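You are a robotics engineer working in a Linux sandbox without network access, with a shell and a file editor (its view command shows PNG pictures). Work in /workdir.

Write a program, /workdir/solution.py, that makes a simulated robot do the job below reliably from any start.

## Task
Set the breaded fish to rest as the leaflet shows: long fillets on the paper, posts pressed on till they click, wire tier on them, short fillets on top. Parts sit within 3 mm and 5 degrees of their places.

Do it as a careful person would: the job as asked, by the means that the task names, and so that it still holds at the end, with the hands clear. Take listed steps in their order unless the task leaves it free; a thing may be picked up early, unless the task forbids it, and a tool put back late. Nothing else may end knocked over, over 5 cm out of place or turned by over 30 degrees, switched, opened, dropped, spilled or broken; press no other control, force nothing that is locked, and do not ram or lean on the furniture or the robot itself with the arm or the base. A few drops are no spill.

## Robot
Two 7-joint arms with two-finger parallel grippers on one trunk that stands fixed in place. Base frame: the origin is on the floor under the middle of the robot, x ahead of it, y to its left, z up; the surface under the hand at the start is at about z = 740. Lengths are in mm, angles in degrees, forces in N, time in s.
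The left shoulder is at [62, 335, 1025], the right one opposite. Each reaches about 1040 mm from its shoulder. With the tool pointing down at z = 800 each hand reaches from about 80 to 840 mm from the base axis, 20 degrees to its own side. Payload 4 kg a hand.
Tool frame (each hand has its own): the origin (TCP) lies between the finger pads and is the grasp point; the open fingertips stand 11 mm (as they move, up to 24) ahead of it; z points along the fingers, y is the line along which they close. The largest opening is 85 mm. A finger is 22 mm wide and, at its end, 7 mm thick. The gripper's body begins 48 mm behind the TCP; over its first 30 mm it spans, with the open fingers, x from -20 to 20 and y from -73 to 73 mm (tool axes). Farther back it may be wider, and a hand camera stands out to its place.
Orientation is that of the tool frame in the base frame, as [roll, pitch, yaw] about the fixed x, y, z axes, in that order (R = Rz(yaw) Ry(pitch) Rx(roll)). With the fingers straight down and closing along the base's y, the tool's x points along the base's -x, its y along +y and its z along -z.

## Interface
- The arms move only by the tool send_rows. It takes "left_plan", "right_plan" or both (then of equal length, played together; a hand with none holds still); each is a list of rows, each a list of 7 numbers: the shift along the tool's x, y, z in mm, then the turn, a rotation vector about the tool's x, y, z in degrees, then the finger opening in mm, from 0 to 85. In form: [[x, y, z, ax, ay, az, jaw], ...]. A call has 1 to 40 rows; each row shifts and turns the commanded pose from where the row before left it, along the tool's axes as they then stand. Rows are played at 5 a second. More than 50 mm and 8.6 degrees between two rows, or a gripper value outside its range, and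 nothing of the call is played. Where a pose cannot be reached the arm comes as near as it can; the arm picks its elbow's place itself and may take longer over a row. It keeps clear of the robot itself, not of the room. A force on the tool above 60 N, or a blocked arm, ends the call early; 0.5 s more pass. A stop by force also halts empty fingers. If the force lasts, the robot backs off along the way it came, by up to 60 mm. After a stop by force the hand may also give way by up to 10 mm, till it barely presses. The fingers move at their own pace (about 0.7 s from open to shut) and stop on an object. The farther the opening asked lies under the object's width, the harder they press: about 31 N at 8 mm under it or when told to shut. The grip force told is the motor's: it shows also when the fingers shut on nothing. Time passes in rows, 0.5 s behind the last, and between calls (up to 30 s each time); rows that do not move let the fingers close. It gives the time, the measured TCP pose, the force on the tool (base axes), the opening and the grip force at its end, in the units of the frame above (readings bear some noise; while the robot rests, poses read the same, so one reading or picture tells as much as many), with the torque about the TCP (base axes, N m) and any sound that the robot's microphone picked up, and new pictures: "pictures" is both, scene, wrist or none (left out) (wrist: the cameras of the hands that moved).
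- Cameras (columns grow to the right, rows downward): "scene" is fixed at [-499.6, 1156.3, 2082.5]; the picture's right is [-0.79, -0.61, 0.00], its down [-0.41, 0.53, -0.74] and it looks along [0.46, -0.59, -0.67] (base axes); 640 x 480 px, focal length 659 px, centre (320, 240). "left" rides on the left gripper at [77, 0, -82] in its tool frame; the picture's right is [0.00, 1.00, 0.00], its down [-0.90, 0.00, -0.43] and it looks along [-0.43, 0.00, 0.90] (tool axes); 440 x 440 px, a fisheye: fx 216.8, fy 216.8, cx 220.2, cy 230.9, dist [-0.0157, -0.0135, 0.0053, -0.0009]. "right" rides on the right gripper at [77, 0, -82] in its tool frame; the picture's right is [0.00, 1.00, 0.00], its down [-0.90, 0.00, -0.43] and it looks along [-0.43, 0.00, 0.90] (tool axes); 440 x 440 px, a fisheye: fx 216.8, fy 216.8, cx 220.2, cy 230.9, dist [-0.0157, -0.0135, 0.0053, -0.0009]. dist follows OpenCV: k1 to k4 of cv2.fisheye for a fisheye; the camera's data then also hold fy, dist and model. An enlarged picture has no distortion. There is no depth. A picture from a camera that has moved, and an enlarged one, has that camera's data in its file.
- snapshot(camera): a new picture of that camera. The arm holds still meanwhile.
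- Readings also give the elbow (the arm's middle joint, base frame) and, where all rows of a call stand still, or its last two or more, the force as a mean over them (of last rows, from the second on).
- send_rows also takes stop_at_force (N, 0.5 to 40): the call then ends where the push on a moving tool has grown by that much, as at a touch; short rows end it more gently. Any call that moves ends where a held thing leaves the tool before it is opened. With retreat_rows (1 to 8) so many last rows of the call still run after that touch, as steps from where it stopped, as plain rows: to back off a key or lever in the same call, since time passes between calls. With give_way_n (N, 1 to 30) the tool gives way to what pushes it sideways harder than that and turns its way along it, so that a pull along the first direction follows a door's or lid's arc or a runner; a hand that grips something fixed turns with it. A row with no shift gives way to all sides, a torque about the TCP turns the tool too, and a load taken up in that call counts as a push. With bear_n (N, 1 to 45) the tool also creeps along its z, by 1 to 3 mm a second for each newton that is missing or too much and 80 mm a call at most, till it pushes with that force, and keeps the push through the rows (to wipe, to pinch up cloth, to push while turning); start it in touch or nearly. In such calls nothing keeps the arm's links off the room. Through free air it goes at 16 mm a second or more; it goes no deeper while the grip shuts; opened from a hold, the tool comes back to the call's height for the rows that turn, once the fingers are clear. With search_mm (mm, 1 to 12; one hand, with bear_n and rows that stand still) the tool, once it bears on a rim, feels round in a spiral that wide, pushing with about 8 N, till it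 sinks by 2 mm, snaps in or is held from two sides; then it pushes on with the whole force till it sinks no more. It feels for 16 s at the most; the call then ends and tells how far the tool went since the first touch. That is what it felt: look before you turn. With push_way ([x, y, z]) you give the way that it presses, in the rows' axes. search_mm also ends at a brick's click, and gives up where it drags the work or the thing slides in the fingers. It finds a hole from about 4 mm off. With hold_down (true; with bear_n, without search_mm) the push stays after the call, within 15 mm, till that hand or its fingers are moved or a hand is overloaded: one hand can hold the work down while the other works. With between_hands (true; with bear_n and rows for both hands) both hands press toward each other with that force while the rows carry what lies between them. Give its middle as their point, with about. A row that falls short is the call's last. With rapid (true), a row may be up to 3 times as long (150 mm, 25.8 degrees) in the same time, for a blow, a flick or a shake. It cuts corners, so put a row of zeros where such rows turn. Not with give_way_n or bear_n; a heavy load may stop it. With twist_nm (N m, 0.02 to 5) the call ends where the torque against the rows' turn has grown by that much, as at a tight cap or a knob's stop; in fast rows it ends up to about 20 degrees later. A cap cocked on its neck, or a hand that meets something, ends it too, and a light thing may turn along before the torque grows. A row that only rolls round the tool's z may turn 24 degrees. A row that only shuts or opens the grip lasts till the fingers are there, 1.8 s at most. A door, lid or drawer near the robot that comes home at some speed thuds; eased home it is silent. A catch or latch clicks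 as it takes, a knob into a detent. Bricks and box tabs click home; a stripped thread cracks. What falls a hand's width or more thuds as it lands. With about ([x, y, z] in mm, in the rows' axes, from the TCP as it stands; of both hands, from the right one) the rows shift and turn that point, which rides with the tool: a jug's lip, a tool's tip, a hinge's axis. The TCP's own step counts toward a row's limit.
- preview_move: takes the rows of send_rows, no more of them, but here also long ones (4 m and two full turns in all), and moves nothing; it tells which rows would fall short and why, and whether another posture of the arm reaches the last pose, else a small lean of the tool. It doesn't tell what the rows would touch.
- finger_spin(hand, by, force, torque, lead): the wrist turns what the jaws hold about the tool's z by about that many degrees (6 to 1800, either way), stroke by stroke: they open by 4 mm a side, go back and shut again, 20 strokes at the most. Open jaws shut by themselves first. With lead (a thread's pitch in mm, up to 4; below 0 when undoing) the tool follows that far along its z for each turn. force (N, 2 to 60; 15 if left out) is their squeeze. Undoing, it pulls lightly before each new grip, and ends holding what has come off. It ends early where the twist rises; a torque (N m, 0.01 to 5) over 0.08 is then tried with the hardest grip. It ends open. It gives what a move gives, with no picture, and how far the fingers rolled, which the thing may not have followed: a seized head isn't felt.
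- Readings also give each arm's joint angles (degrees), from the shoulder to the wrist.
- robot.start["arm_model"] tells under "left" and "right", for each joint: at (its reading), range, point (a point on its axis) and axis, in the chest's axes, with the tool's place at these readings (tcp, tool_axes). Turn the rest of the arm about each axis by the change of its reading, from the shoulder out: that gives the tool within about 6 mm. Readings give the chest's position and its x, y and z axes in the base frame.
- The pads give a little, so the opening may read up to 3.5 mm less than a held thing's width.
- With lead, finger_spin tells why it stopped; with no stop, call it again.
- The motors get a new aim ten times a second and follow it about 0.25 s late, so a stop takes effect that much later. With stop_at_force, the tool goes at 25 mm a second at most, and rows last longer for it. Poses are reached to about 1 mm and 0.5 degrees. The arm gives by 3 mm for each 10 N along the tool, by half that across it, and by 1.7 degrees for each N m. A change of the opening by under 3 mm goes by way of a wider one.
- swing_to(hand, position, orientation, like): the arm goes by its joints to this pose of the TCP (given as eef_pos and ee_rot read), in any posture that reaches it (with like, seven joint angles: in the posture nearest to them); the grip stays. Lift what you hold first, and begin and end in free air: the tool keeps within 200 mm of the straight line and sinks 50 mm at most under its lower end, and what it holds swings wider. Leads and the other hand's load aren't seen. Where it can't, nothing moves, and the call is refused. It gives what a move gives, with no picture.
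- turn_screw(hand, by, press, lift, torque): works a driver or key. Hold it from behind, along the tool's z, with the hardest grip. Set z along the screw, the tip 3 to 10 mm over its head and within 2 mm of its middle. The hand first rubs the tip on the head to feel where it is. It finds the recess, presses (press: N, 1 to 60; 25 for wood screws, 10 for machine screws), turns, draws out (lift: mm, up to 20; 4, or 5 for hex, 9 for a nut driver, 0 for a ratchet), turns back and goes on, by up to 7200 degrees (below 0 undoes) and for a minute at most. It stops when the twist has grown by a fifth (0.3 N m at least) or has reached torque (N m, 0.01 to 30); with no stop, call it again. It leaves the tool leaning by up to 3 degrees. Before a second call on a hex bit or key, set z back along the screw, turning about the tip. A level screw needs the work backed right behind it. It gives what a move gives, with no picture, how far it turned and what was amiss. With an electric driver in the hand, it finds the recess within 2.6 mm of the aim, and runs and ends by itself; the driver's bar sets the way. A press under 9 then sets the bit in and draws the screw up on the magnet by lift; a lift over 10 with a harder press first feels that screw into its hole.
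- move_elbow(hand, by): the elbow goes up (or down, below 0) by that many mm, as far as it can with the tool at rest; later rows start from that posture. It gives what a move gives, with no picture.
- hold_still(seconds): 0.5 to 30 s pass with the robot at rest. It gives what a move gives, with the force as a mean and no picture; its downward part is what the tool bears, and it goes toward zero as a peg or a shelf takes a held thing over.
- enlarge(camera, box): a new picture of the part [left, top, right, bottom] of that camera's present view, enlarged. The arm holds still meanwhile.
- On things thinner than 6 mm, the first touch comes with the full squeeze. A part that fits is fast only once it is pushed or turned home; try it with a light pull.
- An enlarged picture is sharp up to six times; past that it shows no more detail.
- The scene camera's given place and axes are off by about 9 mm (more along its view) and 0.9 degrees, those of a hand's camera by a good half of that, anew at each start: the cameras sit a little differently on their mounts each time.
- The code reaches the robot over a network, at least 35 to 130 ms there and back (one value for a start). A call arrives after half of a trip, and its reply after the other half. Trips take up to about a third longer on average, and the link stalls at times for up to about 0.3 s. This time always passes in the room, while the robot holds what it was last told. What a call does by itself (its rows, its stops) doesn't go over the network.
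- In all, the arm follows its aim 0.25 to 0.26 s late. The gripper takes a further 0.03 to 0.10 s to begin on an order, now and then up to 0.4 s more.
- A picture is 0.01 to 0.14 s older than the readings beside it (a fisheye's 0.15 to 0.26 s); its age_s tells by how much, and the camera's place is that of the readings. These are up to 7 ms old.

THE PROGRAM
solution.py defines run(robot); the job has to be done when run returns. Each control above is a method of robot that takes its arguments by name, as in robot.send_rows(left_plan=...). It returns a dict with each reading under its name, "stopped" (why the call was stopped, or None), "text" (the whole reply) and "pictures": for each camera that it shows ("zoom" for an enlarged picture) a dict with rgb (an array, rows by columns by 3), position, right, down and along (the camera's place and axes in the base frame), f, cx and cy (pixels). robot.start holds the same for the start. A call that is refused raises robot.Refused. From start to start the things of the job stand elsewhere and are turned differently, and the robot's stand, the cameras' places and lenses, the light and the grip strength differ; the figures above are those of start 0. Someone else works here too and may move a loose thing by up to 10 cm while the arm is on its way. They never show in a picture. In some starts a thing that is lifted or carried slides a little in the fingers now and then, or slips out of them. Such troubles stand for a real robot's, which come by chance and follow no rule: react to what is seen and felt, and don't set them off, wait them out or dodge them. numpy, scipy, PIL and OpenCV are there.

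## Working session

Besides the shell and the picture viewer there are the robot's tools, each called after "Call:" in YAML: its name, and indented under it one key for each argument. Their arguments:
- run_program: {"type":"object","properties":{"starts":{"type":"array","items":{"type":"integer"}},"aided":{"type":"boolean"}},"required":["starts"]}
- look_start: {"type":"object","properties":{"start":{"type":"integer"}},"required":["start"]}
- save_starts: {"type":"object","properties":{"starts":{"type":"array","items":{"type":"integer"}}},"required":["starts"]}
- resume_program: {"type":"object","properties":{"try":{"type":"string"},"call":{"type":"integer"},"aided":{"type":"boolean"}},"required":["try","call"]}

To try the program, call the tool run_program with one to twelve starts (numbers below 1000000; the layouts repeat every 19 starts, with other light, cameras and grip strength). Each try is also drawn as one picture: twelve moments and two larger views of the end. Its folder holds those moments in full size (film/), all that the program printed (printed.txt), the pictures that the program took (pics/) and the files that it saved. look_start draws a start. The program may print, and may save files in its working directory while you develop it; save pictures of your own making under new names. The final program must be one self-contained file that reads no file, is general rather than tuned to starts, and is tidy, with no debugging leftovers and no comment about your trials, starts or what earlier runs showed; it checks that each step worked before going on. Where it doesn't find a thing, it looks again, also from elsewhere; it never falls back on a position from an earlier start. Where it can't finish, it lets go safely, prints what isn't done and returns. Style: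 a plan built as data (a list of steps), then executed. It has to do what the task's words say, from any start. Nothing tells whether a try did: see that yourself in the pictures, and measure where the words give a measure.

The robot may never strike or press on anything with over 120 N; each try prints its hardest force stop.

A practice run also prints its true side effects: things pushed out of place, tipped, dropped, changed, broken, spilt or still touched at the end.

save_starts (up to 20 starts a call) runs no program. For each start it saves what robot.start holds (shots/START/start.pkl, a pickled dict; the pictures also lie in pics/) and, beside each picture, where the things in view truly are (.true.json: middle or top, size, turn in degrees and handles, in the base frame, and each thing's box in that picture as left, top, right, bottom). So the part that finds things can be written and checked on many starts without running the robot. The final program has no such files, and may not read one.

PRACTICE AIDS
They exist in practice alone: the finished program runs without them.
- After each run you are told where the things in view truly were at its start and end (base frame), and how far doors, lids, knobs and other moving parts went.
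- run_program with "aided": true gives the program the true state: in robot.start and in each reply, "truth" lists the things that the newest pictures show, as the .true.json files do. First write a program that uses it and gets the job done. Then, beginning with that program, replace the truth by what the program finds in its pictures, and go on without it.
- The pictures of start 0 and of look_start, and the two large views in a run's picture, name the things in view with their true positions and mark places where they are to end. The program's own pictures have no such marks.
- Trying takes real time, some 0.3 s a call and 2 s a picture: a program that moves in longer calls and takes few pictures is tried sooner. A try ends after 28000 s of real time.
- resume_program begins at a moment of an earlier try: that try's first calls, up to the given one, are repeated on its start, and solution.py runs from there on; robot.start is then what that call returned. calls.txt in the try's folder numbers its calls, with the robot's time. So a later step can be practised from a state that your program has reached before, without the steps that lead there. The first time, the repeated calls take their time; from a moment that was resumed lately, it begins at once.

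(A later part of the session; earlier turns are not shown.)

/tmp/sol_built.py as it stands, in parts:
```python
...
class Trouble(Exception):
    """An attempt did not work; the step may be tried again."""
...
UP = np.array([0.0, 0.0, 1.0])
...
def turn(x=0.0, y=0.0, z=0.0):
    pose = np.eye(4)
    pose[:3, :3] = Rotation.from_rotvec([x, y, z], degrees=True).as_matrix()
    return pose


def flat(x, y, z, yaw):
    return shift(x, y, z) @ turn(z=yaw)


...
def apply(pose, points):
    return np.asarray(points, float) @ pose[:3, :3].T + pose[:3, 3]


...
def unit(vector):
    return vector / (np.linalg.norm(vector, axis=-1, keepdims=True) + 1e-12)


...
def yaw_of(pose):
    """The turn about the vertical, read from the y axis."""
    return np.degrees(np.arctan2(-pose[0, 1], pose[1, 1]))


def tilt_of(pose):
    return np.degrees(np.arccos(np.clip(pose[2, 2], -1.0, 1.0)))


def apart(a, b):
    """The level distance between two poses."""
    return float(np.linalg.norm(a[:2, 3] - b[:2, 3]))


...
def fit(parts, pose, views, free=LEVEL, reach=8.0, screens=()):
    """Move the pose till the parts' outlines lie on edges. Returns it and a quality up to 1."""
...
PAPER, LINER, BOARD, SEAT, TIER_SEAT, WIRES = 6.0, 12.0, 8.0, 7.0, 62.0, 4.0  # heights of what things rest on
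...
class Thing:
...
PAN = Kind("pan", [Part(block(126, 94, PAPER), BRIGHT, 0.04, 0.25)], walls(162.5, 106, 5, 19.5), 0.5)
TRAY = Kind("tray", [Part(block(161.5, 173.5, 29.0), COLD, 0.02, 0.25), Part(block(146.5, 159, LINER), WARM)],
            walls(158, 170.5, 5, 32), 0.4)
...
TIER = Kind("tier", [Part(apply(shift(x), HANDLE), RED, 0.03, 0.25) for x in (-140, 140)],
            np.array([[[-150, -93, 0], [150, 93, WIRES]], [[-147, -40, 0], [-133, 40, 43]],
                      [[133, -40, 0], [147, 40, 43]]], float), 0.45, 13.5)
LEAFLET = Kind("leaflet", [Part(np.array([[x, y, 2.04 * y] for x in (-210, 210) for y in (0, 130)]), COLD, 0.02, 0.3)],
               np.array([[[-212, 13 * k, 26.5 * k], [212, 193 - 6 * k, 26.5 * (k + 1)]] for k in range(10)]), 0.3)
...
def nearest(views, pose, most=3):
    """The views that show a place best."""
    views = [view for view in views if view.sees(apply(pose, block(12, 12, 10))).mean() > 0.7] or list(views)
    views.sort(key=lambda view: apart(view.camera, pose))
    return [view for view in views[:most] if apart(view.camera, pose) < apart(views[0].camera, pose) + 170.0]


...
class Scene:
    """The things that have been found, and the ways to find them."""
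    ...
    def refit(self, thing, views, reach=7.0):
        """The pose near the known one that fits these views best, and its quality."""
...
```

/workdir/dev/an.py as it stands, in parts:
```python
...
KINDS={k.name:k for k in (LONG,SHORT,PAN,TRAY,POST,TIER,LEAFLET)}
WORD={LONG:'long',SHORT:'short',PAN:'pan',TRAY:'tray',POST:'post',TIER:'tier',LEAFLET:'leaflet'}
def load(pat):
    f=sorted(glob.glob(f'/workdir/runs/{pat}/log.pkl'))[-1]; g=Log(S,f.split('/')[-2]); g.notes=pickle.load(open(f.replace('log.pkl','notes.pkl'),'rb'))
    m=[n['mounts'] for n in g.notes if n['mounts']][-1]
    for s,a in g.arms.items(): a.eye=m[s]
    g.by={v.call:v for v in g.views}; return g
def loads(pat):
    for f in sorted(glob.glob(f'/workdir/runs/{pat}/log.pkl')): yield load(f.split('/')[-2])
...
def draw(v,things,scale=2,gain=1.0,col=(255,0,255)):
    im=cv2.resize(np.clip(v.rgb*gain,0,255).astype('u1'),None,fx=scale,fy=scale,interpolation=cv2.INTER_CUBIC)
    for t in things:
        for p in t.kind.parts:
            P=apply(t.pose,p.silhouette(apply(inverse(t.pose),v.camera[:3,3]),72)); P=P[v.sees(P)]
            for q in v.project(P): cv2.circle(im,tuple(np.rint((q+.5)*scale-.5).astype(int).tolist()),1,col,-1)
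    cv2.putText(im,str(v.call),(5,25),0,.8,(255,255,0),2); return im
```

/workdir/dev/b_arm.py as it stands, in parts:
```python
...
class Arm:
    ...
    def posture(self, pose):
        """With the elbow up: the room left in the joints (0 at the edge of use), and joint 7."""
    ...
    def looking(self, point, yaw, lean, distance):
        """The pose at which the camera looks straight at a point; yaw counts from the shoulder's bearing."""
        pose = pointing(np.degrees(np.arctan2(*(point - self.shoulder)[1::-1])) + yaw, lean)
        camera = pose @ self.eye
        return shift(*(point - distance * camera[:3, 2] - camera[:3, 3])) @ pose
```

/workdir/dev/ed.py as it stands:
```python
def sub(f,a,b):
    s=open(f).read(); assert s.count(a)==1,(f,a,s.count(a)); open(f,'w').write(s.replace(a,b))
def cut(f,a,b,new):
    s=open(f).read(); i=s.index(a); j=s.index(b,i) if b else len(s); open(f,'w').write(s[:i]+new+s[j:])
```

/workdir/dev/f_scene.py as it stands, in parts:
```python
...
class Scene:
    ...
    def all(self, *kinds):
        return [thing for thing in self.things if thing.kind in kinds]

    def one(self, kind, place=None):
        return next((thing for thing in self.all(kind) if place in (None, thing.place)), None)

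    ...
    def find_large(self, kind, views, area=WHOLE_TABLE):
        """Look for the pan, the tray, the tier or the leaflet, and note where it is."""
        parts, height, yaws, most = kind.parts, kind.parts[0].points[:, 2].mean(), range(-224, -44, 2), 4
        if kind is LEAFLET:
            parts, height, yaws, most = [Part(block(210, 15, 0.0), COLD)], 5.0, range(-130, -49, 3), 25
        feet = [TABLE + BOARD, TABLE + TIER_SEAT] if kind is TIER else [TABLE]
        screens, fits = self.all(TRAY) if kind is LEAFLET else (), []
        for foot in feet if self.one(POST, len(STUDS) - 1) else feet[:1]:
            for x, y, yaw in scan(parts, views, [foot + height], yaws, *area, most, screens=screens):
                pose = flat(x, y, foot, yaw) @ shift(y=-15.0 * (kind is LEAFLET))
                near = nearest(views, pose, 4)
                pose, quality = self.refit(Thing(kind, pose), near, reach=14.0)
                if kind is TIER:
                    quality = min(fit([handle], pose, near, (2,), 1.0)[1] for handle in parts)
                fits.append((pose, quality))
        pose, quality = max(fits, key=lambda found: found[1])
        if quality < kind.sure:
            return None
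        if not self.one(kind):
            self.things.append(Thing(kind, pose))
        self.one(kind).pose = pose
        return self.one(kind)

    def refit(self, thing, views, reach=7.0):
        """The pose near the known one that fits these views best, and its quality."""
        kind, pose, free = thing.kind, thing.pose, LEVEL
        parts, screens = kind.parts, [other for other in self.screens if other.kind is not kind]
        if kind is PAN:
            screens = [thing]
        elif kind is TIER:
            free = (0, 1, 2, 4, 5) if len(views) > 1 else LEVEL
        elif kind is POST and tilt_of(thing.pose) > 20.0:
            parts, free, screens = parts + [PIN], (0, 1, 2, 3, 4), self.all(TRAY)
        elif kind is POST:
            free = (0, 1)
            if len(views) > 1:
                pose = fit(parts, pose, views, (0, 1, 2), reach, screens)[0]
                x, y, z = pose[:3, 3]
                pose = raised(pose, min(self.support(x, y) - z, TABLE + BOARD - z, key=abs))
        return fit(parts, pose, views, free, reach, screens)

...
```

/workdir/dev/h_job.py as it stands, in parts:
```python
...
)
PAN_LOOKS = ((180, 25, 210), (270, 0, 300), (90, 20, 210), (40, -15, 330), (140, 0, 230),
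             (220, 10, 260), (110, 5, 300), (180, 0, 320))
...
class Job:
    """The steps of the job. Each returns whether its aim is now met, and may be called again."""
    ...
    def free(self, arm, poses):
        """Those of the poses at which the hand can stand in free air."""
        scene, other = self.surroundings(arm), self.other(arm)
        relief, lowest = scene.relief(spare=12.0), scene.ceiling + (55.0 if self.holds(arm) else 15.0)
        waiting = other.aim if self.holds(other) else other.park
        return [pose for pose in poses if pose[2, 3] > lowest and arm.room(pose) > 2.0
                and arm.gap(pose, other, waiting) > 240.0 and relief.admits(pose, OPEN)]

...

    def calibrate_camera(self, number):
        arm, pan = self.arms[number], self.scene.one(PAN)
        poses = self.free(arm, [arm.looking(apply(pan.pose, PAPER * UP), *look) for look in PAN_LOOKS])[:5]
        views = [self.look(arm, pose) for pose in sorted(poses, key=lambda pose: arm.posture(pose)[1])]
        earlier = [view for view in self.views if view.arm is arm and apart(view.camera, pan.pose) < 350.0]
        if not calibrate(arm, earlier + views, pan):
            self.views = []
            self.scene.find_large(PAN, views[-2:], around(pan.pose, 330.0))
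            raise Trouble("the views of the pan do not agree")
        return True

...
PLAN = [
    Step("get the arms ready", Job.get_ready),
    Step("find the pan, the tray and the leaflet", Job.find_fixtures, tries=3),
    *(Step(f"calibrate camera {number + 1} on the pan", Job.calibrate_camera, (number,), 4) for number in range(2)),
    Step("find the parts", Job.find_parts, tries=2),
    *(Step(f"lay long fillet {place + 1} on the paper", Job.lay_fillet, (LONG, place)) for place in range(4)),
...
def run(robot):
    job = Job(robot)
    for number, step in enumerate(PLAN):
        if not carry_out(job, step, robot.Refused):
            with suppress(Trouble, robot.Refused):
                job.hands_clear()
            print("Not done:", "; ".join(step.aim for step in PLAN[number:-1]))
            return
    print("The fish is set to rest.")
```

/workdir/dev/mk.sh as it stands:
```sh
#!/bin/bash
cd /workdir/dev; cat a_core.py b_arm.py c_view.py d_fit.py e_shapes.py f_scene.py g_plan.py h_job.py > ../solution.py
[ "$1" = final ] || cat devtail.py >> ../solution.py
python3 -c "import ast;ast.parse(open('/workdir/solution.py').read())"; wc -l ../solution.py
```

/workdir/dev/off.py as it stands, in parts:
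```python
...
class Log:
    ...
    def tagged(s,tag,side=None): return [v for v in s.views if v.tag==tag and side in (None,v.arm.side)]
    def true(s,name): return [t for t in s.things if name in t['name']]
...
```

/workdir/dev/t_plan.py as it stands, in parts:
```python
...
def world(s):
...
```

```bash
cd /workdir/dev; export OMP_NUM_THREADS=1 OPENBLAS_NUM_THREADS=1; cat > t_s6.py <<'E'
from show import *
for g in loads('013*'):
    V=g.tagged('find_fixtures')[:10]; out=[]
    for k in (PAN,TRAY):
        t=g.true(WORD[k])[0]; P=flat(*t['centre'][:2],740,t['yaw']); N=nearest(V,P,4); sc=Scene()
        p,q=sc.refit(Thing(k,P),N,14); s=f"{k.name} joint {q:.2f} |"
        for v in N:
            p,q=sc.refit(Thing(k,P),[v],14); s+=f" {v.call}:{(p-P)[:2,3].round().astype(int)} {q:.2f}"
        out.append(s)
    print(g.name,*out,sep='\n   ')
g=load('013_start58')
for n in g.notes:
    if n['name'] in('calibrate','calibrate_camera'): print(n['name'],n['calls'],n['args'],n['out'])
E
timeout 500 python3 t_s6.py
```

```text
013_start57
   pan joint 0.67 | 22:[4 2] 0.73 20:[-1  2] 0.73 24:[3 6] 0.76 11:[-1  7] 0.60
   tray joint 0.35 | 11:[-6  5] 0.53 9:[3 4] 0.62 5:[-7  0] 0.55
013_start58
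   pan joint 0.68 | 21:[3 3] 0.68 19:[2 1] 0.71
   tray joint 0.67 | 10:[-3  3] 0.67
013_start59
   pan joint 0.74 | 20:[-1  1] 0.75 22:[2 8] 0.78 18:[-3  1] 0.76
   tray joint 0.35 | 9:[-4  5] 0.43 11:[2 1] 0.48
013_start65
   pan joint 0.28 | 21:[2 1] 0.29 19:[2 0] 0.27
   tray joint 0.36 | 10:[2 2] 0.36
013_start74
   pan joint 0.72 | 20:[5 3] 0.72
   tray joint 0.35 | 9:[8 4] 0.36 7:[7 1] 0.51 11:[-7  3] 0.53
calibrate (28, 28) ['right', 1] False
calibrate_camera (25, 28) [0] raised Trouble('the views of the pan do not agree')
calibrate (30, 30) ['right', 1] False
calibrate_camera (28, 30) [0] raised Trouble('the views of the pan do not agree')
calibrate (32, 32) ['right', 1] False
calibrate_camera (30, 32) [0] raised Trouble('the views of the pan do not agree')
calibrate (34, 34) ['right', 1] False
calibrate_camera (32, 34) [0] raised Trouble('the views of the pan do not agree')
```

```bash
cd /workdir/dev && export OMP_NUM_THREADS=1 OPENBLAS_NUM_THREADS=1; cat > t_s7.py <<'E'
from show import *
g=load('013_start65'); V=g.tagged('find_fixtures')[:10]
T=[Thing(k,flat(*t['centre'][:2],740,t['yaw'])) for k in (PAN,) for t in g.true(WORD[k])]
a=[draw(v,T,1) for v in V]
cv2.imwrite('../my/a.png',np.vstack([np.hstack(a[1:5]),np.hstack(a[6:10])])[...,::-1])
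E
timeout 500 python3 t_s7.py
```

```text
(no output)
```

View /workdir/my/a.png

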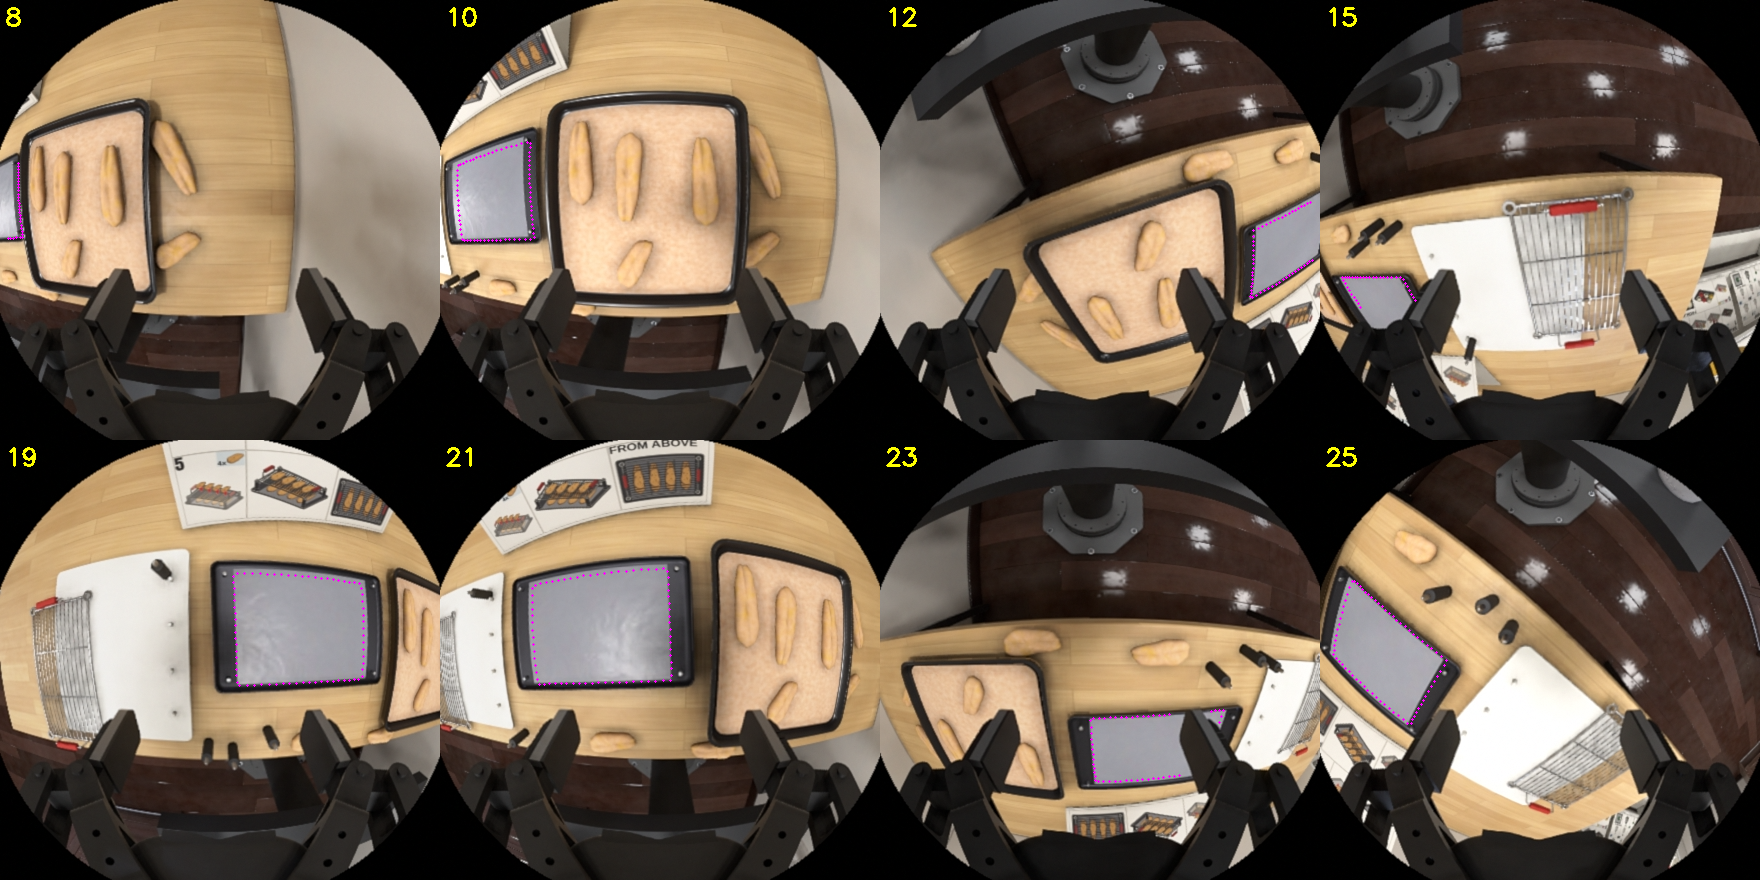

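```bash
cd /workdir/dev && cat > /tmp/e3.py <<'E'
import sys; sys.path.insert(0,'/workdir/dev')
from ed import *
F='f_scene.py'
cut(F,'''                near = nearest(views, pose, 4)
                pose, quality = self.refit(Thing(kind, pose), near, reach=14.0)''','        pose, quality = max(fits','''                fits.append(self.weigh(Thing(kind, pose), nearest(views, pose, 4)))
''')
sub(F,'''    def refit(self, thing, views, reach=7.0):''','''    def weigh(self, thing, views):
        """Like refit, for a large thing at a rough place, and for cameras that may not yet agree."""
        kind = thing.kind
        pose, quality = self.refit(thing, views, 14.0)
        if kind is TIER:
            return pose, min(fit([handle], pose, views, (2,), 1.0)[1] for handle in kind.parts)
        screens = self.all(TRAY) if kind is LEAFLET else [thing] * (kind is PAN)
        alone = sorted(fit(kind.parts, pose, [view], (0, 1, 2, 5), 9.0, screens)[1] for view in views)
        return pose, max(quality, np.mean(alone[-2:]) - 0.1)

    def refit(self, thing, views, reach=7.0):''')
H='h_job.py'
cut(H,'PAN_LOOKS = ','NEAR = ','')
cut(H,'        poses = self.free(arm, [arm.looking(apply(pan.pose, PAPER * UP), *look) for look in PAN_LOOKS])','        views = [self.look','''        poses = self.varied_poses(arm, apply(pan.pose, PAPER * UP), 5)
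''')
sub(H,'''    def calibrate_camera(''','''    def varied_poses(self, arm, point, count):
        """Poses from which the camera sees a point in ways that differ as much as may be."""
        aims = point, point + 80.0 * unit((arm.shoulder - point) * [1, 1, 0])
        looks = itertools.product(aims, range(0, 360, 30), (-12, 5, 22, 40), (210, 260, 320))
        poses = self.free(arm, [arm.looking(*look) for look in looks])
        if len(poses) < count:
            raise Trouble("there is no place to look from")
        cameras = np.array(poses) @ arm.eye
        marks = np.hstack([cameras[:, :3, 0], cameras[:, :3, 3] / [250.0, 250.0, 80.0]])
        chosen = [cameras[:, 2, 2].argmin()]
        while len(chosen) < count:
            chosen.append(np.linalg.norm(marks[:, None] - marks[chosen], axis=2).min(1).argmax())
        return [poses[index] for index in chosen]

    def calibrate_camera(''')
sub(H,'''            print("Not done:", "; ".join(step.aim for step in PLAN[number:-1]))
''','''            print(f"Not done: {step.aim}, and the {len(PLAN) - number - 1} steps after it.")
''')
E
python3 /tmp/e3.py && ./mk.sh && export OMP_NUM_THREADS=1 OPENBLAS_NUM_THREADS=1 && cat > t_s8.py <<'E'
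from show import *
import itertools
if sys.argv[1]=='a':
  for f in sorted(glob.glob('/workdir/runs/01[23]*/log.pkl')):
    g=Log(S,f.split('/')[-2]); V=g.tagged('find_fixtures')[:10]; sc=Scene(); Q=[]; w0=sc.weigh
    def w(t,v): r=w0(t,v); Q.append(r); return r
    sc.weigh=w; out=[]
    for k in (PAN,TRAY,LEAFLET):
        Q.clear(); r=sc.find_large(k,V); Q.sort(key=lambda r:-r[1]); t=g.true(WORD[k])
        out.append(f"{k.name} {Q[0][0][:2,3].round()} {yaw_of(Q[0][0]):.0f} true {t and (t[0]['centre'][:2],t[0]['yaw'])} q {Q[0][1]:.2f}/{max([q for p,q in Q if apart(p,Q[0][0])>25]+[0]):.2f}")
    print(g.name,*out,sep=' | ')
else:
  import t_plan
  for s in range(19):
    sc,_=t_plan.world(s); st=pickle.load(open(f'/workdir/shots/{s}/start.pkl','rb')); j=Job(types.SimpleNamespace(start=st))
    j.scene.things=[Thing(KINDS[t.kind.name],t.pose) for t in sc.things if t.kind.name in('pan','tray','leaflet')]; t0=time.time()
    o=[]
    for a in j.arms:
        P=j.varied_poses(a,apply(j.scene.one(PAN).pose,PAPER*UP),5); o.append(' '.join(f"({a.posture(p)[1]:.0f},{tilt_of(p@a.eye@turn(x=180)):.0f},{(p@a.eye)[2,3]-746:.0f})" for p in P))
    print(s,*o,round(time.time()-t0,1),sep=' | ')
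E
timeout 500 python3 t_s8.py a & timeout 500 python3 t_s8.py b > /tmp/b.txt; wait; cat /tmp/b.txt
```

```text
1612 ../solution.py
012_start38 | pan [458.  61.] -90 true ([465.0, 55.0], -90.0) q 0.75/0.58 | tray [ 461. -302.] -90 true ([460.0, -300.0], -90.0) q 0.65/0.36 | leaflet [703. 124.] -80 true ([805.0, 139.0], -80.0) q 0.73/0.29
012_start51 | pan [457. 142.] -180 true ([458.0, 140.0], -180.0) q 0.77/0.68 | tray [ 506. -242.] -90 true ([510.0, -250.0], -90.0) q 0.59/0.39 | leaflet [762. 111.] -93 true [] q 0.76/0.49
013_start57 | pan [466.  60.] -91 true ([465.0, 55.0], -90.0) q 0.68/0.51 | tray [ 464. -296.] -90 true ([460.0, -300.0], -90.0) q 0.58/0.22 | leaflet [707. 122.] -80 true ([805.0, 139.0], -80.0) q 0.77/0.29
013_start58 | pan [617. 157.] -91 true ([615.0, 155.0], -90.0) q 0.68/0.47 | tray [ 607. -197.] -90 true ([610.0, -200.0], -90.0) q 0.67/0.25 | leaflet [866. 223.] -91 true [] q 0.71/0.69
013_start59 | pan [514.  56.] -90 true ([515.0, 55.0], -90.0) q 0.71/0.35 | tray [ 509. -297.] -89 true ([510.0, -300.0], -90.0) q 0.49/0.15 | leaflet [750.   2.] -100 true [] q 0.73/0.52
013_start65 | pan [644. 151.] -88 true ([642.0, 151.0], -88.0) q 0.67/0.33 | tray [ 611. -185.] -89 true ([610.0, -200.0], -90.0) q 0.57/0.12 | leaflet [854. 160.] -82 true [] q 0.76/0.68
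013_start74 | pan [571.  56.] -92 true ([566.0, 53.0], -92.0) q 0.72/0.53 | tray [ 555. -297.] -91 true ([560.0, -300.0], -90.0) q 0.48/0.10 | leaflet [820.  79.] -96 true [] q 0.72/0.66
0 | (-97,3,260) (94,37,207) (85,3,319) (-130,37,207) (24,37,207) | (137,3,260) (-45,37,206) (-139,3,319) (0,3,319) (23,37,206) | 0.2
1 | (-74,4,260) (104,38,206) (95,14,310) (-136,38,254) (149,21,300) | (117,4,260) (-73,38,206) (-156,4,319) (-50,4,319) (0,38,206) | 0.4
2 | (-55,4,259) (132,38,206) (107,4,319) (-156,4,319) (-96,38,206) | (135,4,259) (-47,38,206) (-137,4,319) (-0,4,319) (24,38,206) | 0.4
3 | (-106,3,260) (72,37,206) (47,3,319) (150,20,300) (-0,37,206) | (0,3,260) (131,37,206) (-120,20,300) (130,3,319) (-72,37,206) | 0.3
4 | (-77,3,260) (103,37,206) (74,3,319) (-135,37,254) (150,20,300) | (131,3,260) (-49,37,206) (-134,3,319) (-0,3,319) (-132,37,206) | 0.3
5 | (-132,3,260) (49,37,206) (134,3,319) (0,3,319) (131,37,206) | (-71,3,260) (120,37,207) (-159,3,319) (143,15,310) (42,37,207) | 0.3
6 | (-81,3,260) (101,37,206) (77,3,319) (-134,37,254) (149,20,300) | (-0,3,260) (125,37,206) (-121,20,300) (135,3,319) (-68,37,206) | 0.3
7 | (-49,4,260) (135,38,206) (119,14,310) (-98,38,254) (49,38,206) | (-86,4,259) (97,38,206) (82,4,319) (-130,38,254) (23,38,206) | 0.2
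8 | (-102,3,260) (79,37,206) (40,3,319) (149,20,300) (-139,37,206) | (53,3,260) (-133,37,206) (-105,3,319) (155,3,319) (-50,37,206) | 0.2
9 | (-47,3,260) (136,37,207) (114,15,310) (-100,37,254) (51,37,207) | (132,3,260) (-48,37,206) (-135,3,319) (0,3,319) (-131,37,206) | 0.2
10 | (81,4,260) (-100,38,206) (-77,4,319) (133,38,254) (-149,21,300) | (-82,3,260) (100,37,206) (78,3,319) (-133,37,254) (149,20,300) | 0.2
11 | (-130,3,260) (50,37,207) (133,3,319) (-0,3,319) (132,37,207) | (157,3,260) (-50,37,206) (30,20,300) (-127,15,310) (74,37,206) | 0.2
12 | (-132,4,259) (49,38,206) (134,4,319) (0,4,319) (131,38,206) | (158,4,259) (-22,38,206) (-119,4,319) (56,4,319) (-88,38,206) | 0.2
13 | (-85,3,260) (98,37,206) (81,3,319) (-131,37,254) (24,37,206) | (0,3,260) (-121,37,206) (121,20,300) (-143,15,310) (66,37,206) | 0.2
14 | (-80,4,260) (101,38,206) (76,4,319) (-134,38,254) (149,21,300) | (135,3,260) (-47,37,206) (-136,3,319) (-0,3,319) (-129,37,206) | 0.3
15 | (-76,3,260) (104,37,206) (72,3,319) (-136,37,254) (149,20,300) | (133,3,260) (-48,37,206) (-135,3,319) (0,3,319) (-130,37,206) | 0.3
16 | (-111,3,260) (69,37,206) (50,3,319) (156,3,319) (0,37,206) | (-99,3,260) (87,37,206) (92,3,319) (-121,37,254) (22,37,206) | 0.3
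17 | (-107,3,260) (71,37,207) (47,3,319) (150,20,300) (-0,37,207) | (132,3,260) (-49,37,207) (-135,3,319) (-0,3,319) (-131,37,207) | 0.3
18 | (-81,4,260) (100,38,206) (77,4,319) (-133,38,254) (149,21,300) | (134,4,259) (-47,38,206) (-136,4,319) (0,4,319) (-129,38,206) | 0.4
```

```bash
cd /workdir/dev && export OMP_NUM_THREADS=1 OPENBLAS_NUM_THREADS=1; cat > t_s9.py <<'E'
from show import *
rows=[]
for name,k in (('012_start51',PAN),('013_start58',LEAFLET),('013_start65',LEAFLET),('013_start74',LEAFLET)):
    g=Log(S,name); V=g.tagged('find_fixtures')[:10]; sc=Scene(); Q=[]; w0=sc.weigh
    sc.find_large(TRAY,V)
    def w(t,v): r=w0(t,v); Q.append((*r,v,len(Q),sc.refit(Thing(t.kind,r[0]),v,3)[1])); return r
    sc.weigh=w; sc.find_large(k,V); Q.sort(key=lambda r:-r[1]); b=[q for q in Q if apart(q[0],Q[0][0])>25][0]
    print(name,[(q[0][:2,3].round().tolist(),round(q[1],2),round(q[4],2),[v.call for v in q[2]],q[3]) for q in (Q[0],b)])
    v=Q[0][2][0]; im=draw(v,[Thing(k,Q[0][0])],1); im2=draw(b[2][0],[Thing(k,b[0])],1,col=(0,0,255)); rows.append(np.vstack([im,im2]))
cv2.imwrite('../my/a.png',np.hstack(rows)[...,::-1])
E
timeout 500 python3 t_s9.py
```

```text
012_start51 [([457.0, 142.0], 0.77, 0.78, [25, 27, 23], 0), ([427.0, 142.0], np.float64(0.68), 0.68, [25, 27, 23], 2)]
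013_start58 [([866.0, 223.0], 0.71, 0.71, [19, 21, 17], 5), ([865.0, 180.0], 0.69, 0.68, [19, 21], 17)]
013_start65 [([854.0, 160.0], 0.76, 0.76, [21, 19], 0), ([843.0, 235.0], 0.68, 0.68, [19, 21], 20)]
013_start74 [([820.0, 79.0], 0.72, 0.72, [20, 18, 9], 0), ([822.0, 108.0], 0.66, 0.67, [20, 18], 8)]
```

View /workdir/my/a.png

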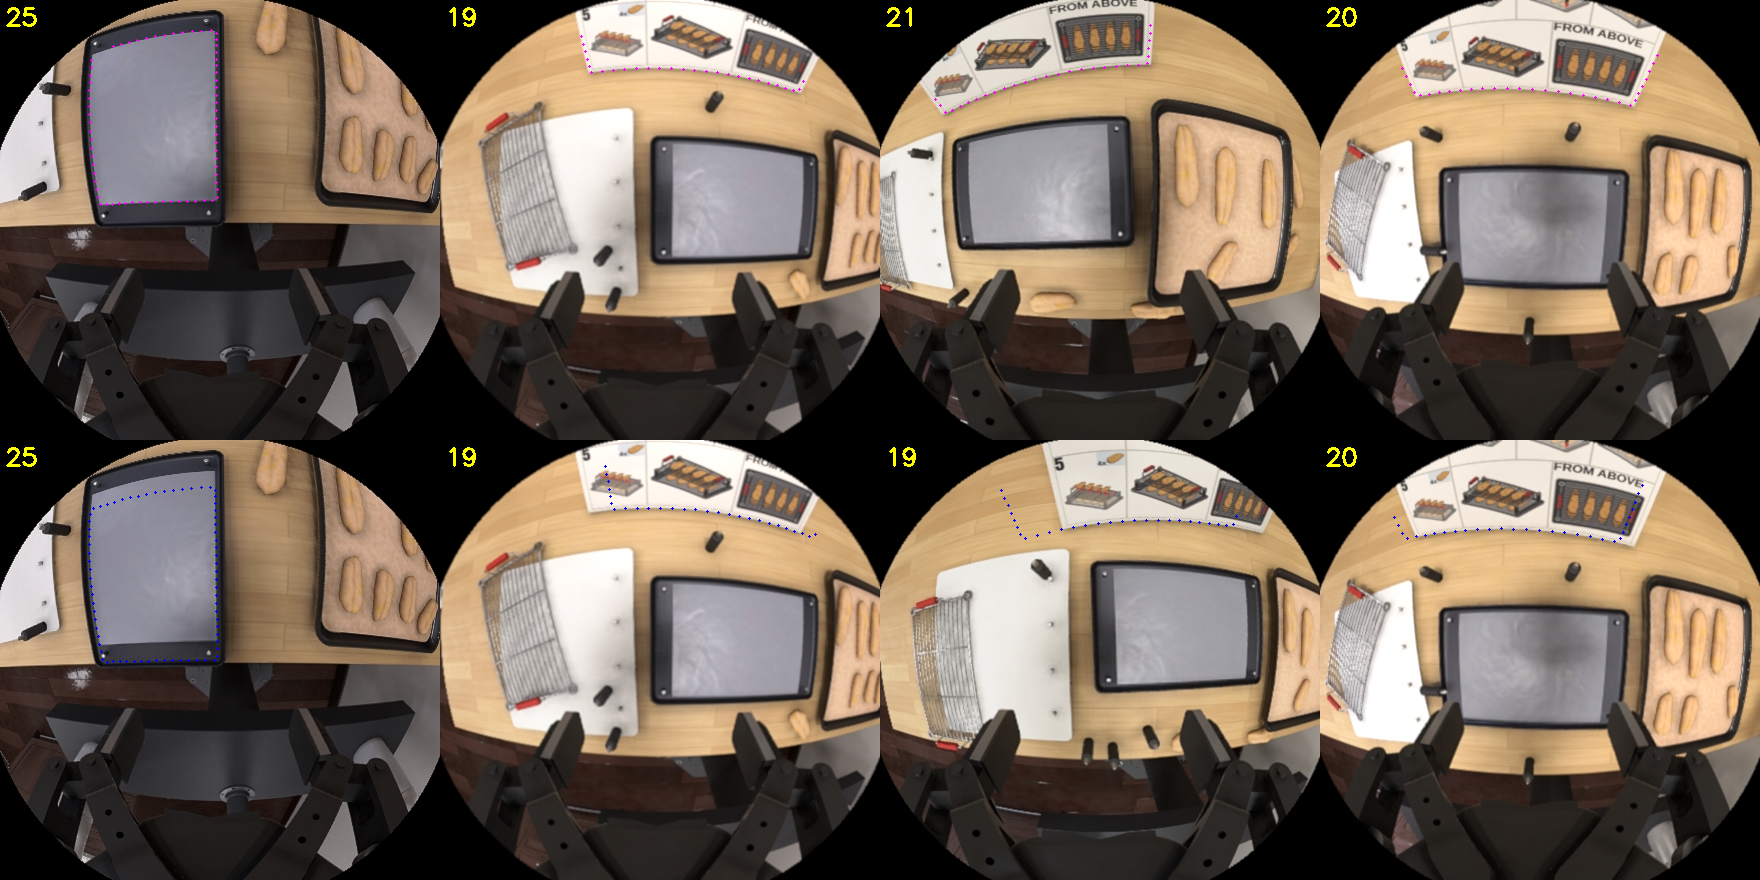

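```bash
cd /workdir/dev; wc -l *.py | tail -40; cat a_core.py b_arm.py
```

```text
    37 p3.py
    41 p4.py
    33 p5.py
    61 probe_base.py
    15 rec.py
    40 show.py
     9 t_a.py
     4 t_b.py
    21 t_cal.py
    10 t_cal2.py
    24 t_cal3.py
    20 t_det.py
    19 t_det2.py
    19 t_det3.py
    26 t_det4.py
    21 t_det5.py
    25 t_det6.py
    20 t_h.py
     8 t_j.py
    20 t_ly.py
    28 t_model.py
    12 t_mos.py
    19 t_p2.py
    37 t_plan.py
    14 t_post.py
    25 t_prof.py
     7 t_rel.py
     8 t_s1.py
    17 t_s2.py
     8 t_s3.py
    24 t_s4.py
    12 t_s5.py
    13 t_s6.py
     5 t_s7.py
    20 t_s8.py
    10 t_s9.py
    18 t_scan.py
    13 t_w.py
     6 truth.py
  2583 total
"""Set breaded fish to rest on a two-tier stand, as the leaflet shows.

Lengths are in mm, angles in degrees, forces in N. A pose is a 4x4 matrix in the
base frame. Every thing has its own frame with the origin in the middle of its foot.
"""
import itertools
from contextlib import suppress
from dataclasses import dataclass, replace
from functools import cache, cached_property

import cv2
import numpy as np
from scipy.fft import fft2, ifft2, next_fast_len
from scipy.ndimage import gaussian_filter1d
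from scipy.optimize import least_squares
from scipy.spatial import cKDTree
from scipy.spatial.transform import Rotation


class Trouble(Exception):
    """An attempt did not work; the step may be tried again."""


# ---------------------------------------------------------------- geometry

UP = np.array([0.0, 0.0, 1.0])


def shift(x=0.0, y=0.0, z=0.0):
    pose = np.eye(4)
    pose[:3, 3] = x, y, z
    return pose


def turn(x=0.0, y=0.0, z=0.0):
    pose = np.eye(4)
    pose[:3, :3] = Rotation.from_rotvec([x, y, z], degrees=True).as_matrix()
    return pose


def flat(x, y, z, yaw):
    return shift(x, y, z) @ turn(z=yaw)


def pointing(yaw=0.0, lean=0.0):
    """Fingers down; a positive lean tips the wrist over the way that raises the camera."""
    return turn(z=yaw) @ turn(y=180.0 + lean)


def inverse(pose):
    return np.linalg.inv(pose)


def apply(pose, points):
    return np.asarray(points, float) @ pose[:3, :3].T + pose[:3, 3]


def raised(pose, height):
    return shift(z=height) @ pose


def unit(vector):
    return vector / (np.linalg.norm(vector, axis=-1, keepdims=True) + 1e-12)


def wrap(angle):
    return (angle + 180.0) % 360.0 - 180.0


def rotvec(pose):
    return Rotation.from_matrix(pose[:3, :3]).as_rotvec(degrees=True)


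def yaw_of(pose):
    """The turn about the vertical, read from the y axis."""
    return np.degrees(np.arctan2(-pose[0, 1], pose[1, 1]))


def tilt_of(pose):
    return np.degrees(np.arccos(np.clip(pose[2, 2], -1.0, 1.0)))


def apart(a, b):
    """The level distance between two poses."""
    return float(np.linalg.norm(a[:2, 3] - b[:2, 3]))


def mismatch(a, b):
    """The distance and the angle between two poses."""
    return np.linalg.norm(a[:3, 3] - b[:3, 3]), np.linalg.norm(rotvec(inverse(a) @ b))


def towards(pose, a, b, share):
    """The pose shifted and turned by a share of what leads from pose a to pose b."""
    moved = turn(*(share * rotvec(b @ inverse(a)))) @ pose
    moved[:3, 3] = pose[:3, 3] + share * (b - a)[:3, 3]
    return moved


def lattice(xs, ys, z=0.0):
    x, y = np.meshgrid(xs, ys)
    return np.stack([x, y, np.full(x.shape, float(z))], -1)


def fingertip(jaw):
    """How far the fingertips stand ahead of the TCP at this opening."""
    return 11.0 + 0.94 * (np.sqrt(57.15 ** 2 - (jaw / 2.0 - 4.9) ** 2) - 43.0)


def hand_boxes(jaw):
    """The hand as boxes (low corner, high corner) in the tool frame, folded at y = 0."""
    tip, pad = fingertip(jaw), jaw / 2.0
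    return np.array([
        [[-11, pad, tip - 43], [11, pad + 7, tip]],
        [[-9, pad, tip - 43], [9, pad + 14, tip - 6]],
        [[-19, pad - 3, -60], [19, min(pad + 42, 73), tip - 43]],
        [[-20, -9, -110], [20, 73, -48]],
        [[-55, -9, -320], [45, 47, -62]],
        [[40, -9, -180], [90, 47, -138]],
        [[62, -9, -120], [106, 17, -74]]], float)


def skin(box, pitch):
    """Points all over the faces of a box."""
    sides = [np.linspace(a, b, int((b - a) / pitch) + 2) for a, b in box.T]
    points = np.stack(np.meshgrid(*sides), -1).reshape(-1, 3)
    return points[((points == box[0]) | (points == box[1])).any(1)]


@cache
def hand_cloud(jaw):
    """Points all over the hand, whose body counts as larger than it is."""
    margins, pitches = (0, 0, 2, 6, 6, 8, 8), (3, 3, 5, 7, 12, 12, 8)
    half = np.concatenate([skin(box + [[-margin], [margin]], pitch)
                           for box, margin, pitch in zip(hand_boxes(jaw), margins, pitches)])
    return np.concatenate([half, half * [1, -1, 1]])


# ---------------------------------------------------------------- the arms

OPEN = 85.0
PARKS = {"left": (310.0, 590.0, 940.0), "right": (385.0, -470.0, 940.0)}  # clear of the pan, the upper arm not upright


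class Arm:
    """One arm with its hand and camera."""

    def __init__(self, robot, side, readings):
        self.robot, self.side, self.readings = robot, side, readings
        self.outward = 1.0 if side == "left" else -1.0
        self.park = shift(*PARKS[side]) @ pointing(180.0)
        self.aim = self.pose
        self.jaw = min(self.width, OPEN)
        model = robot.start["arm_model"][side]
        joints = np.array(model["point"])
        self.shoulder = joints[1] @ np.array(readings["chest axes"]) + readings["chest position"]
        self.upper = np.linalg.norm(joints[3] - joints[1])
        self.fore = np.linalg.norm(joints[5] - joints[3])
        self.hand = np.linalg.norm(model["tcp"] - joints[5])
        self.roll_sign = np.sign(np.dot(model["axis"][6], self.pose[:3, 2]))
        hinge = np.array(model["axis"][5]) * np.sign(model["at"][5])
        self.roll_zero = model["at"][6] - self._roll(hinge, self.pose)
        picture = robot.start["pictures"][side]
        axes = np.stack([picture["right"], picture["down"], picture["along"]], 1)
        camera = shift(*picture["position"]) @ turn(*Rotation.from_matrix(axes).as_rotvec(degrees=True))
        self.eye = inverse(self.pose) @ camera  # the camera's pose in the tool frame

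    @property
    def pose(self):
        pose = shift(*self.readings[self.side + "_eef_pos"])
        angles = self.readings[self.side + "_ee_rot"]
        pose[:3, :3] = Rotation.from_euler("xyz", angles, degrees=True).as_matrix()
        return pose

    @property
    def width(self):
        return float(self.readings[self.side + "_grip_width"])

    @property
    def joints(self):
        return self.readings[self.side + "_joint angles"]

    def _roll(self, hinge, pose):
        return self.roll_sign * np.degrees(np.arctan2(hinge @ pose[:3, 0], hinge @ pose[:3, 1]))

    def links(self, pose):
        """With the elbow up: where the shoulder, the elbow, the wrist and the TCP are."""
        wrist = pose[:3, 3] - self.hand * pose[:3, 2]
        ahead, length = unit(wrist - self.shoulder), np.linalg.norm(wrist - self.shoulder)
        cos = np.clip((self.upper ** 2 + length ** 2 - self.fore ** 2) / (2 * self.upper * length), -1, 1)
        elbow = self.shoulder + self.upper * (ahead * cos + unit(UP - ahead * ahead[2]) * np.sqrt(1 - cos ** 2))
        return np.array([self.shoulder, elbow, wrist, pose[:3, 3]])

    def gap(self, pose, other, other_pose):
        """How near the middle lines of the two arms come."""
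        lines = [np.linspace(links[:-1], links[1:], 8).reshape(-1, 3)
                 for links in (self.links(pose), other.links(other_pose))]
        return np.linalg.norm(lines[0][:, None] - lines[1], axis=2).min()

    def posture(self, pose):
        """With the elbow up: the room left in the joints (0 at the edge of use), and joint 7."""
        shoulder, elbow, wrist, _ = self.links(pose)
        span, forearm = wrist - shoulder, unit(wrist - elbow)
        length, across = np.linalg.norm(span), unit(np.cross(UP, span))
        hinge = unit(np.cross(forearm, pose[:3, 2]))
        bend = np.degrees(np.arccos(np.clip(forearm @ pose[:3, 2], -1, 1)))
        roll = wrap(self.roll_zero + self._roll(hinge, pose))
        room = min((self.upper + self.fore - 14 - length) / 2, (length - 265) / 2,
                   (np.hypot(*span[:2]) - 150) / 2, 112 - bend, bend - 10,
                   60 * (hinge @ across + 0.3), 162 - abs(roll))
        return room, roll

    def room(self, *poses):
        return min(self.posture(pose)[0] for pose in poses)

    def sweep(self, start, goal, roll):
        """The turn about the vertical from start, with joint 7 at roll, that keeps joint 7 in range."""
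        short = wrap(yaw_of(goal) - yaw_of(start))
        by_joint = -self.roll_sign * (self.posture(goal)[1] - roll)
        return short + 360.0 * round((by_joint - short) / 360.0)

    @staticmethod
    def between(start, goal, sweep, share, load=None):
        """A pose on the way. A load (its pose in the tool frame) goes straight and keeps its tilt."""
        if load is None:
            ends = [rotvec(p @ inverse(pointing(yaw_of(p)))) for p in (start, goal)]
            pose = turn(*(ends[0] + share * (ends[1] - ends[0]))) @ pointing(yaw_of(start) + share * sweep)
            point = np.zeros(3)
        else:
            rest = rotvec(inverse(start) @ turn(z=-sweep) @ goal)
            pose = turn(z=share * sweep) @ start @ turn(*(share * rest))
            point = load[:3, 3]
        pose[:3, 3] = (1 - share) * apply(start, point) + share * apply(goal, point) - pose[:3, :3] @ point
        return pose

    def way(self, start, goal, load):
        """Poses along the way from start to goal, to check it by."""
        sweep = self.sweep(start, goal, self.posture(start)[1])
        count = 3 + int(max(abs(sweep) / 15.0, apart(start, goal) / 40.0))
        return [self.between(start, goal, sweep, share, load) for share in np.linspace(0, 1, count)]

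    def leg(self, start, goal, sweep, pace, load=None):
        """The poses of the rows from start to goal, easing in and out."""
        reach = 0.0 if load is None else np.linalg.norm(load[:2, 3]) * np.radians(abs(sweep))
        angle = abs(sweep) + np.linalg.norm(rotvec(inverse(start) @ turn(z=-sweep) @ goal))
        lean = np.degrees(np.arccos(np.clip(-min(start[2, 2], goal[2, 2], key=abs), -1, 1)))
        need = max((mismatch(start, goal)[0] + reach) / pace, angle * (1 + lean / 90) / min(7.5, pace / 4))
        count = int(np.ceil(need)) + (2 if need > 1 else 0) or 1
        steps = np.minimum(np.minimum(np.arange(1, count + 1), np.arange(count, 0, -1)), 2)
        return [self.between(start, goal, sweep, s, load) for s in np.cumsum(steps) / steps.sum()]

    def call(self, control, **arguments):
        reply = getattr(self.robot, control)(**arguments)
        self.readings.update({key: value for key, value in reply.items() if key != "pictures"})
        return reply

    def play(self, poses, **options):
        """Send the poses as rows. Returns the last reply."""
        for first in range(0, len(poses), 40):
            rows = []
            for pose in poses[first:first + 40]:
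                step = inverse(self.aim) @ pose
                rows.append([*map(float, step[:3, 3]), *map(float, rotvec(step)), float(self.jaw)])
                self.aim = pose
            reply = self.call("send_rows", **{self.side + "_plan": rows}, **options)
            if reply["stopped"] or "bear_n" in options:
                self.aim = self.pose
                break
        return reply

    def move(self, *goals, pace=45.0, load=None):
        """Go through free air by way of these poses and come to rest."""
        roll = self.joints[6]
        poses, start = [], self.aim
        for goal in goals:
            poses += self.leg(start, goal, self.sweep(start, goal, roll), pace, load)
            start, roll = goal, self.posture(goal)[1]
        for _ in range(3):
            reply = self.play(poses + [start] * 2)
            if reply["stopped"]:
                raise Trouble(f"the {self.side} arm was stopped: {reply['stopped']}")
            distance, angle = mismatch(self.pose, start)
            if distance < 4.0 and angle < 2.0:
                self.aim = towards(self.aim, self.aim, self.pose, 0.5)
                return
            self.aim = self.pose
            poses = self.leg(self.aim, start, wrap(yaw_of(start) - yaw_of(self.aim)), 20.0, load)
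        raise Trouble(f"the {self.side} arm fell short of its goal")

    def straighten(self):
        """In free air, bring the elbow up and the shoulder to the middle of its range."""
        pose = self.pose
        if abs(self.joints[2]) > 30.0:
            self.call("move_elbow", hand=self.side, by=300.0)
        if abs(self.joints[2]) > 60.0:
            _, elbow, wrist, _ = self.links(pose) - self.shoulder
            like = [-np.degrees(np.arctan2(wrist[1], wrist[0])), np.degrees(np.arccos(unit(elbow)[2])), 0.0,
                    self.joints[3], 0.0, 70.0, self.posture(pose)[1]]
            with suppress(self.robot.Refused):
                self.call("swing_to", hand=self.side, like=[float(angle) for angle in like],
                          position=self.readings[self.side + "_eef_pos"],
                          orientation=self.readings[self.side + "_ee_rot"])
        if mismatch(self.pose, pose)[0] > 0.0:
            self.aim = self.pose

    def ease(self, goal, heights):
        """Come down through heights over a pose, each time taking out the error that the arm rests with."""
        for height in heights:
            step = towards(self.aim, self.pose, goal, 0.5)
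            step[:3, 3] = self.aim[:3, 3] + (raised(goal, height) - self.pose)[:3, 3] * [0.65, 0.65, 1.0]
            count = int(mismatch(self.aim, step)[0] / 8.0) + 1
            poses = [towards(self.aim, self.aim, step, (i + 1) / count) for i in range(count)]
            if self.play(poses + [step] * 2)["stopped"]:
                raise Trouble(f"the {self.side} hand was stopped on its way down")

    def lower(self, depth, force):
        """Go slowly straight down, or up where the depth is negative, till the push has grown by the force."""
        count = int(abs(depth) / 4.0) + 1
        return self.play([raised(self.aim, -depth * (i + 1) / count) for i in range(count)], stop_at_force=force)

    def bear(self, force, shifts, **options):
        """Press straight down while the tool goes through these shifts."""
        down = [float(v) for v in -self.aim[2, :3]]
        poses = [shift(*step) @ self.aim for step in shifts]
        return self.play(poses, bear_n=force, push_way=down, **options)

    def grip(self, jaw):
        self.jaw = float(np.clip(jaw, 0.0, OPEN))
        self.play([self.aim])

    def snapshot(self):
        return View(self.call("snapshot", camera=self.side)["pictures"][self.side], self)

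    def looking(self, point, yaw, lean, distance):
        """The pose at which the camera looks straight at a point; yaw counts from the shoulder's bearing."""
        pose = pointing(np.degrees(np.arctan2(*(point - self.shoulder)[1::-1])) + yaw, lean)
        camera = pose @ self.eye
        return shift(*(point - distance * camera[:3, 2] - camera[:3, 3])) @ pose
```

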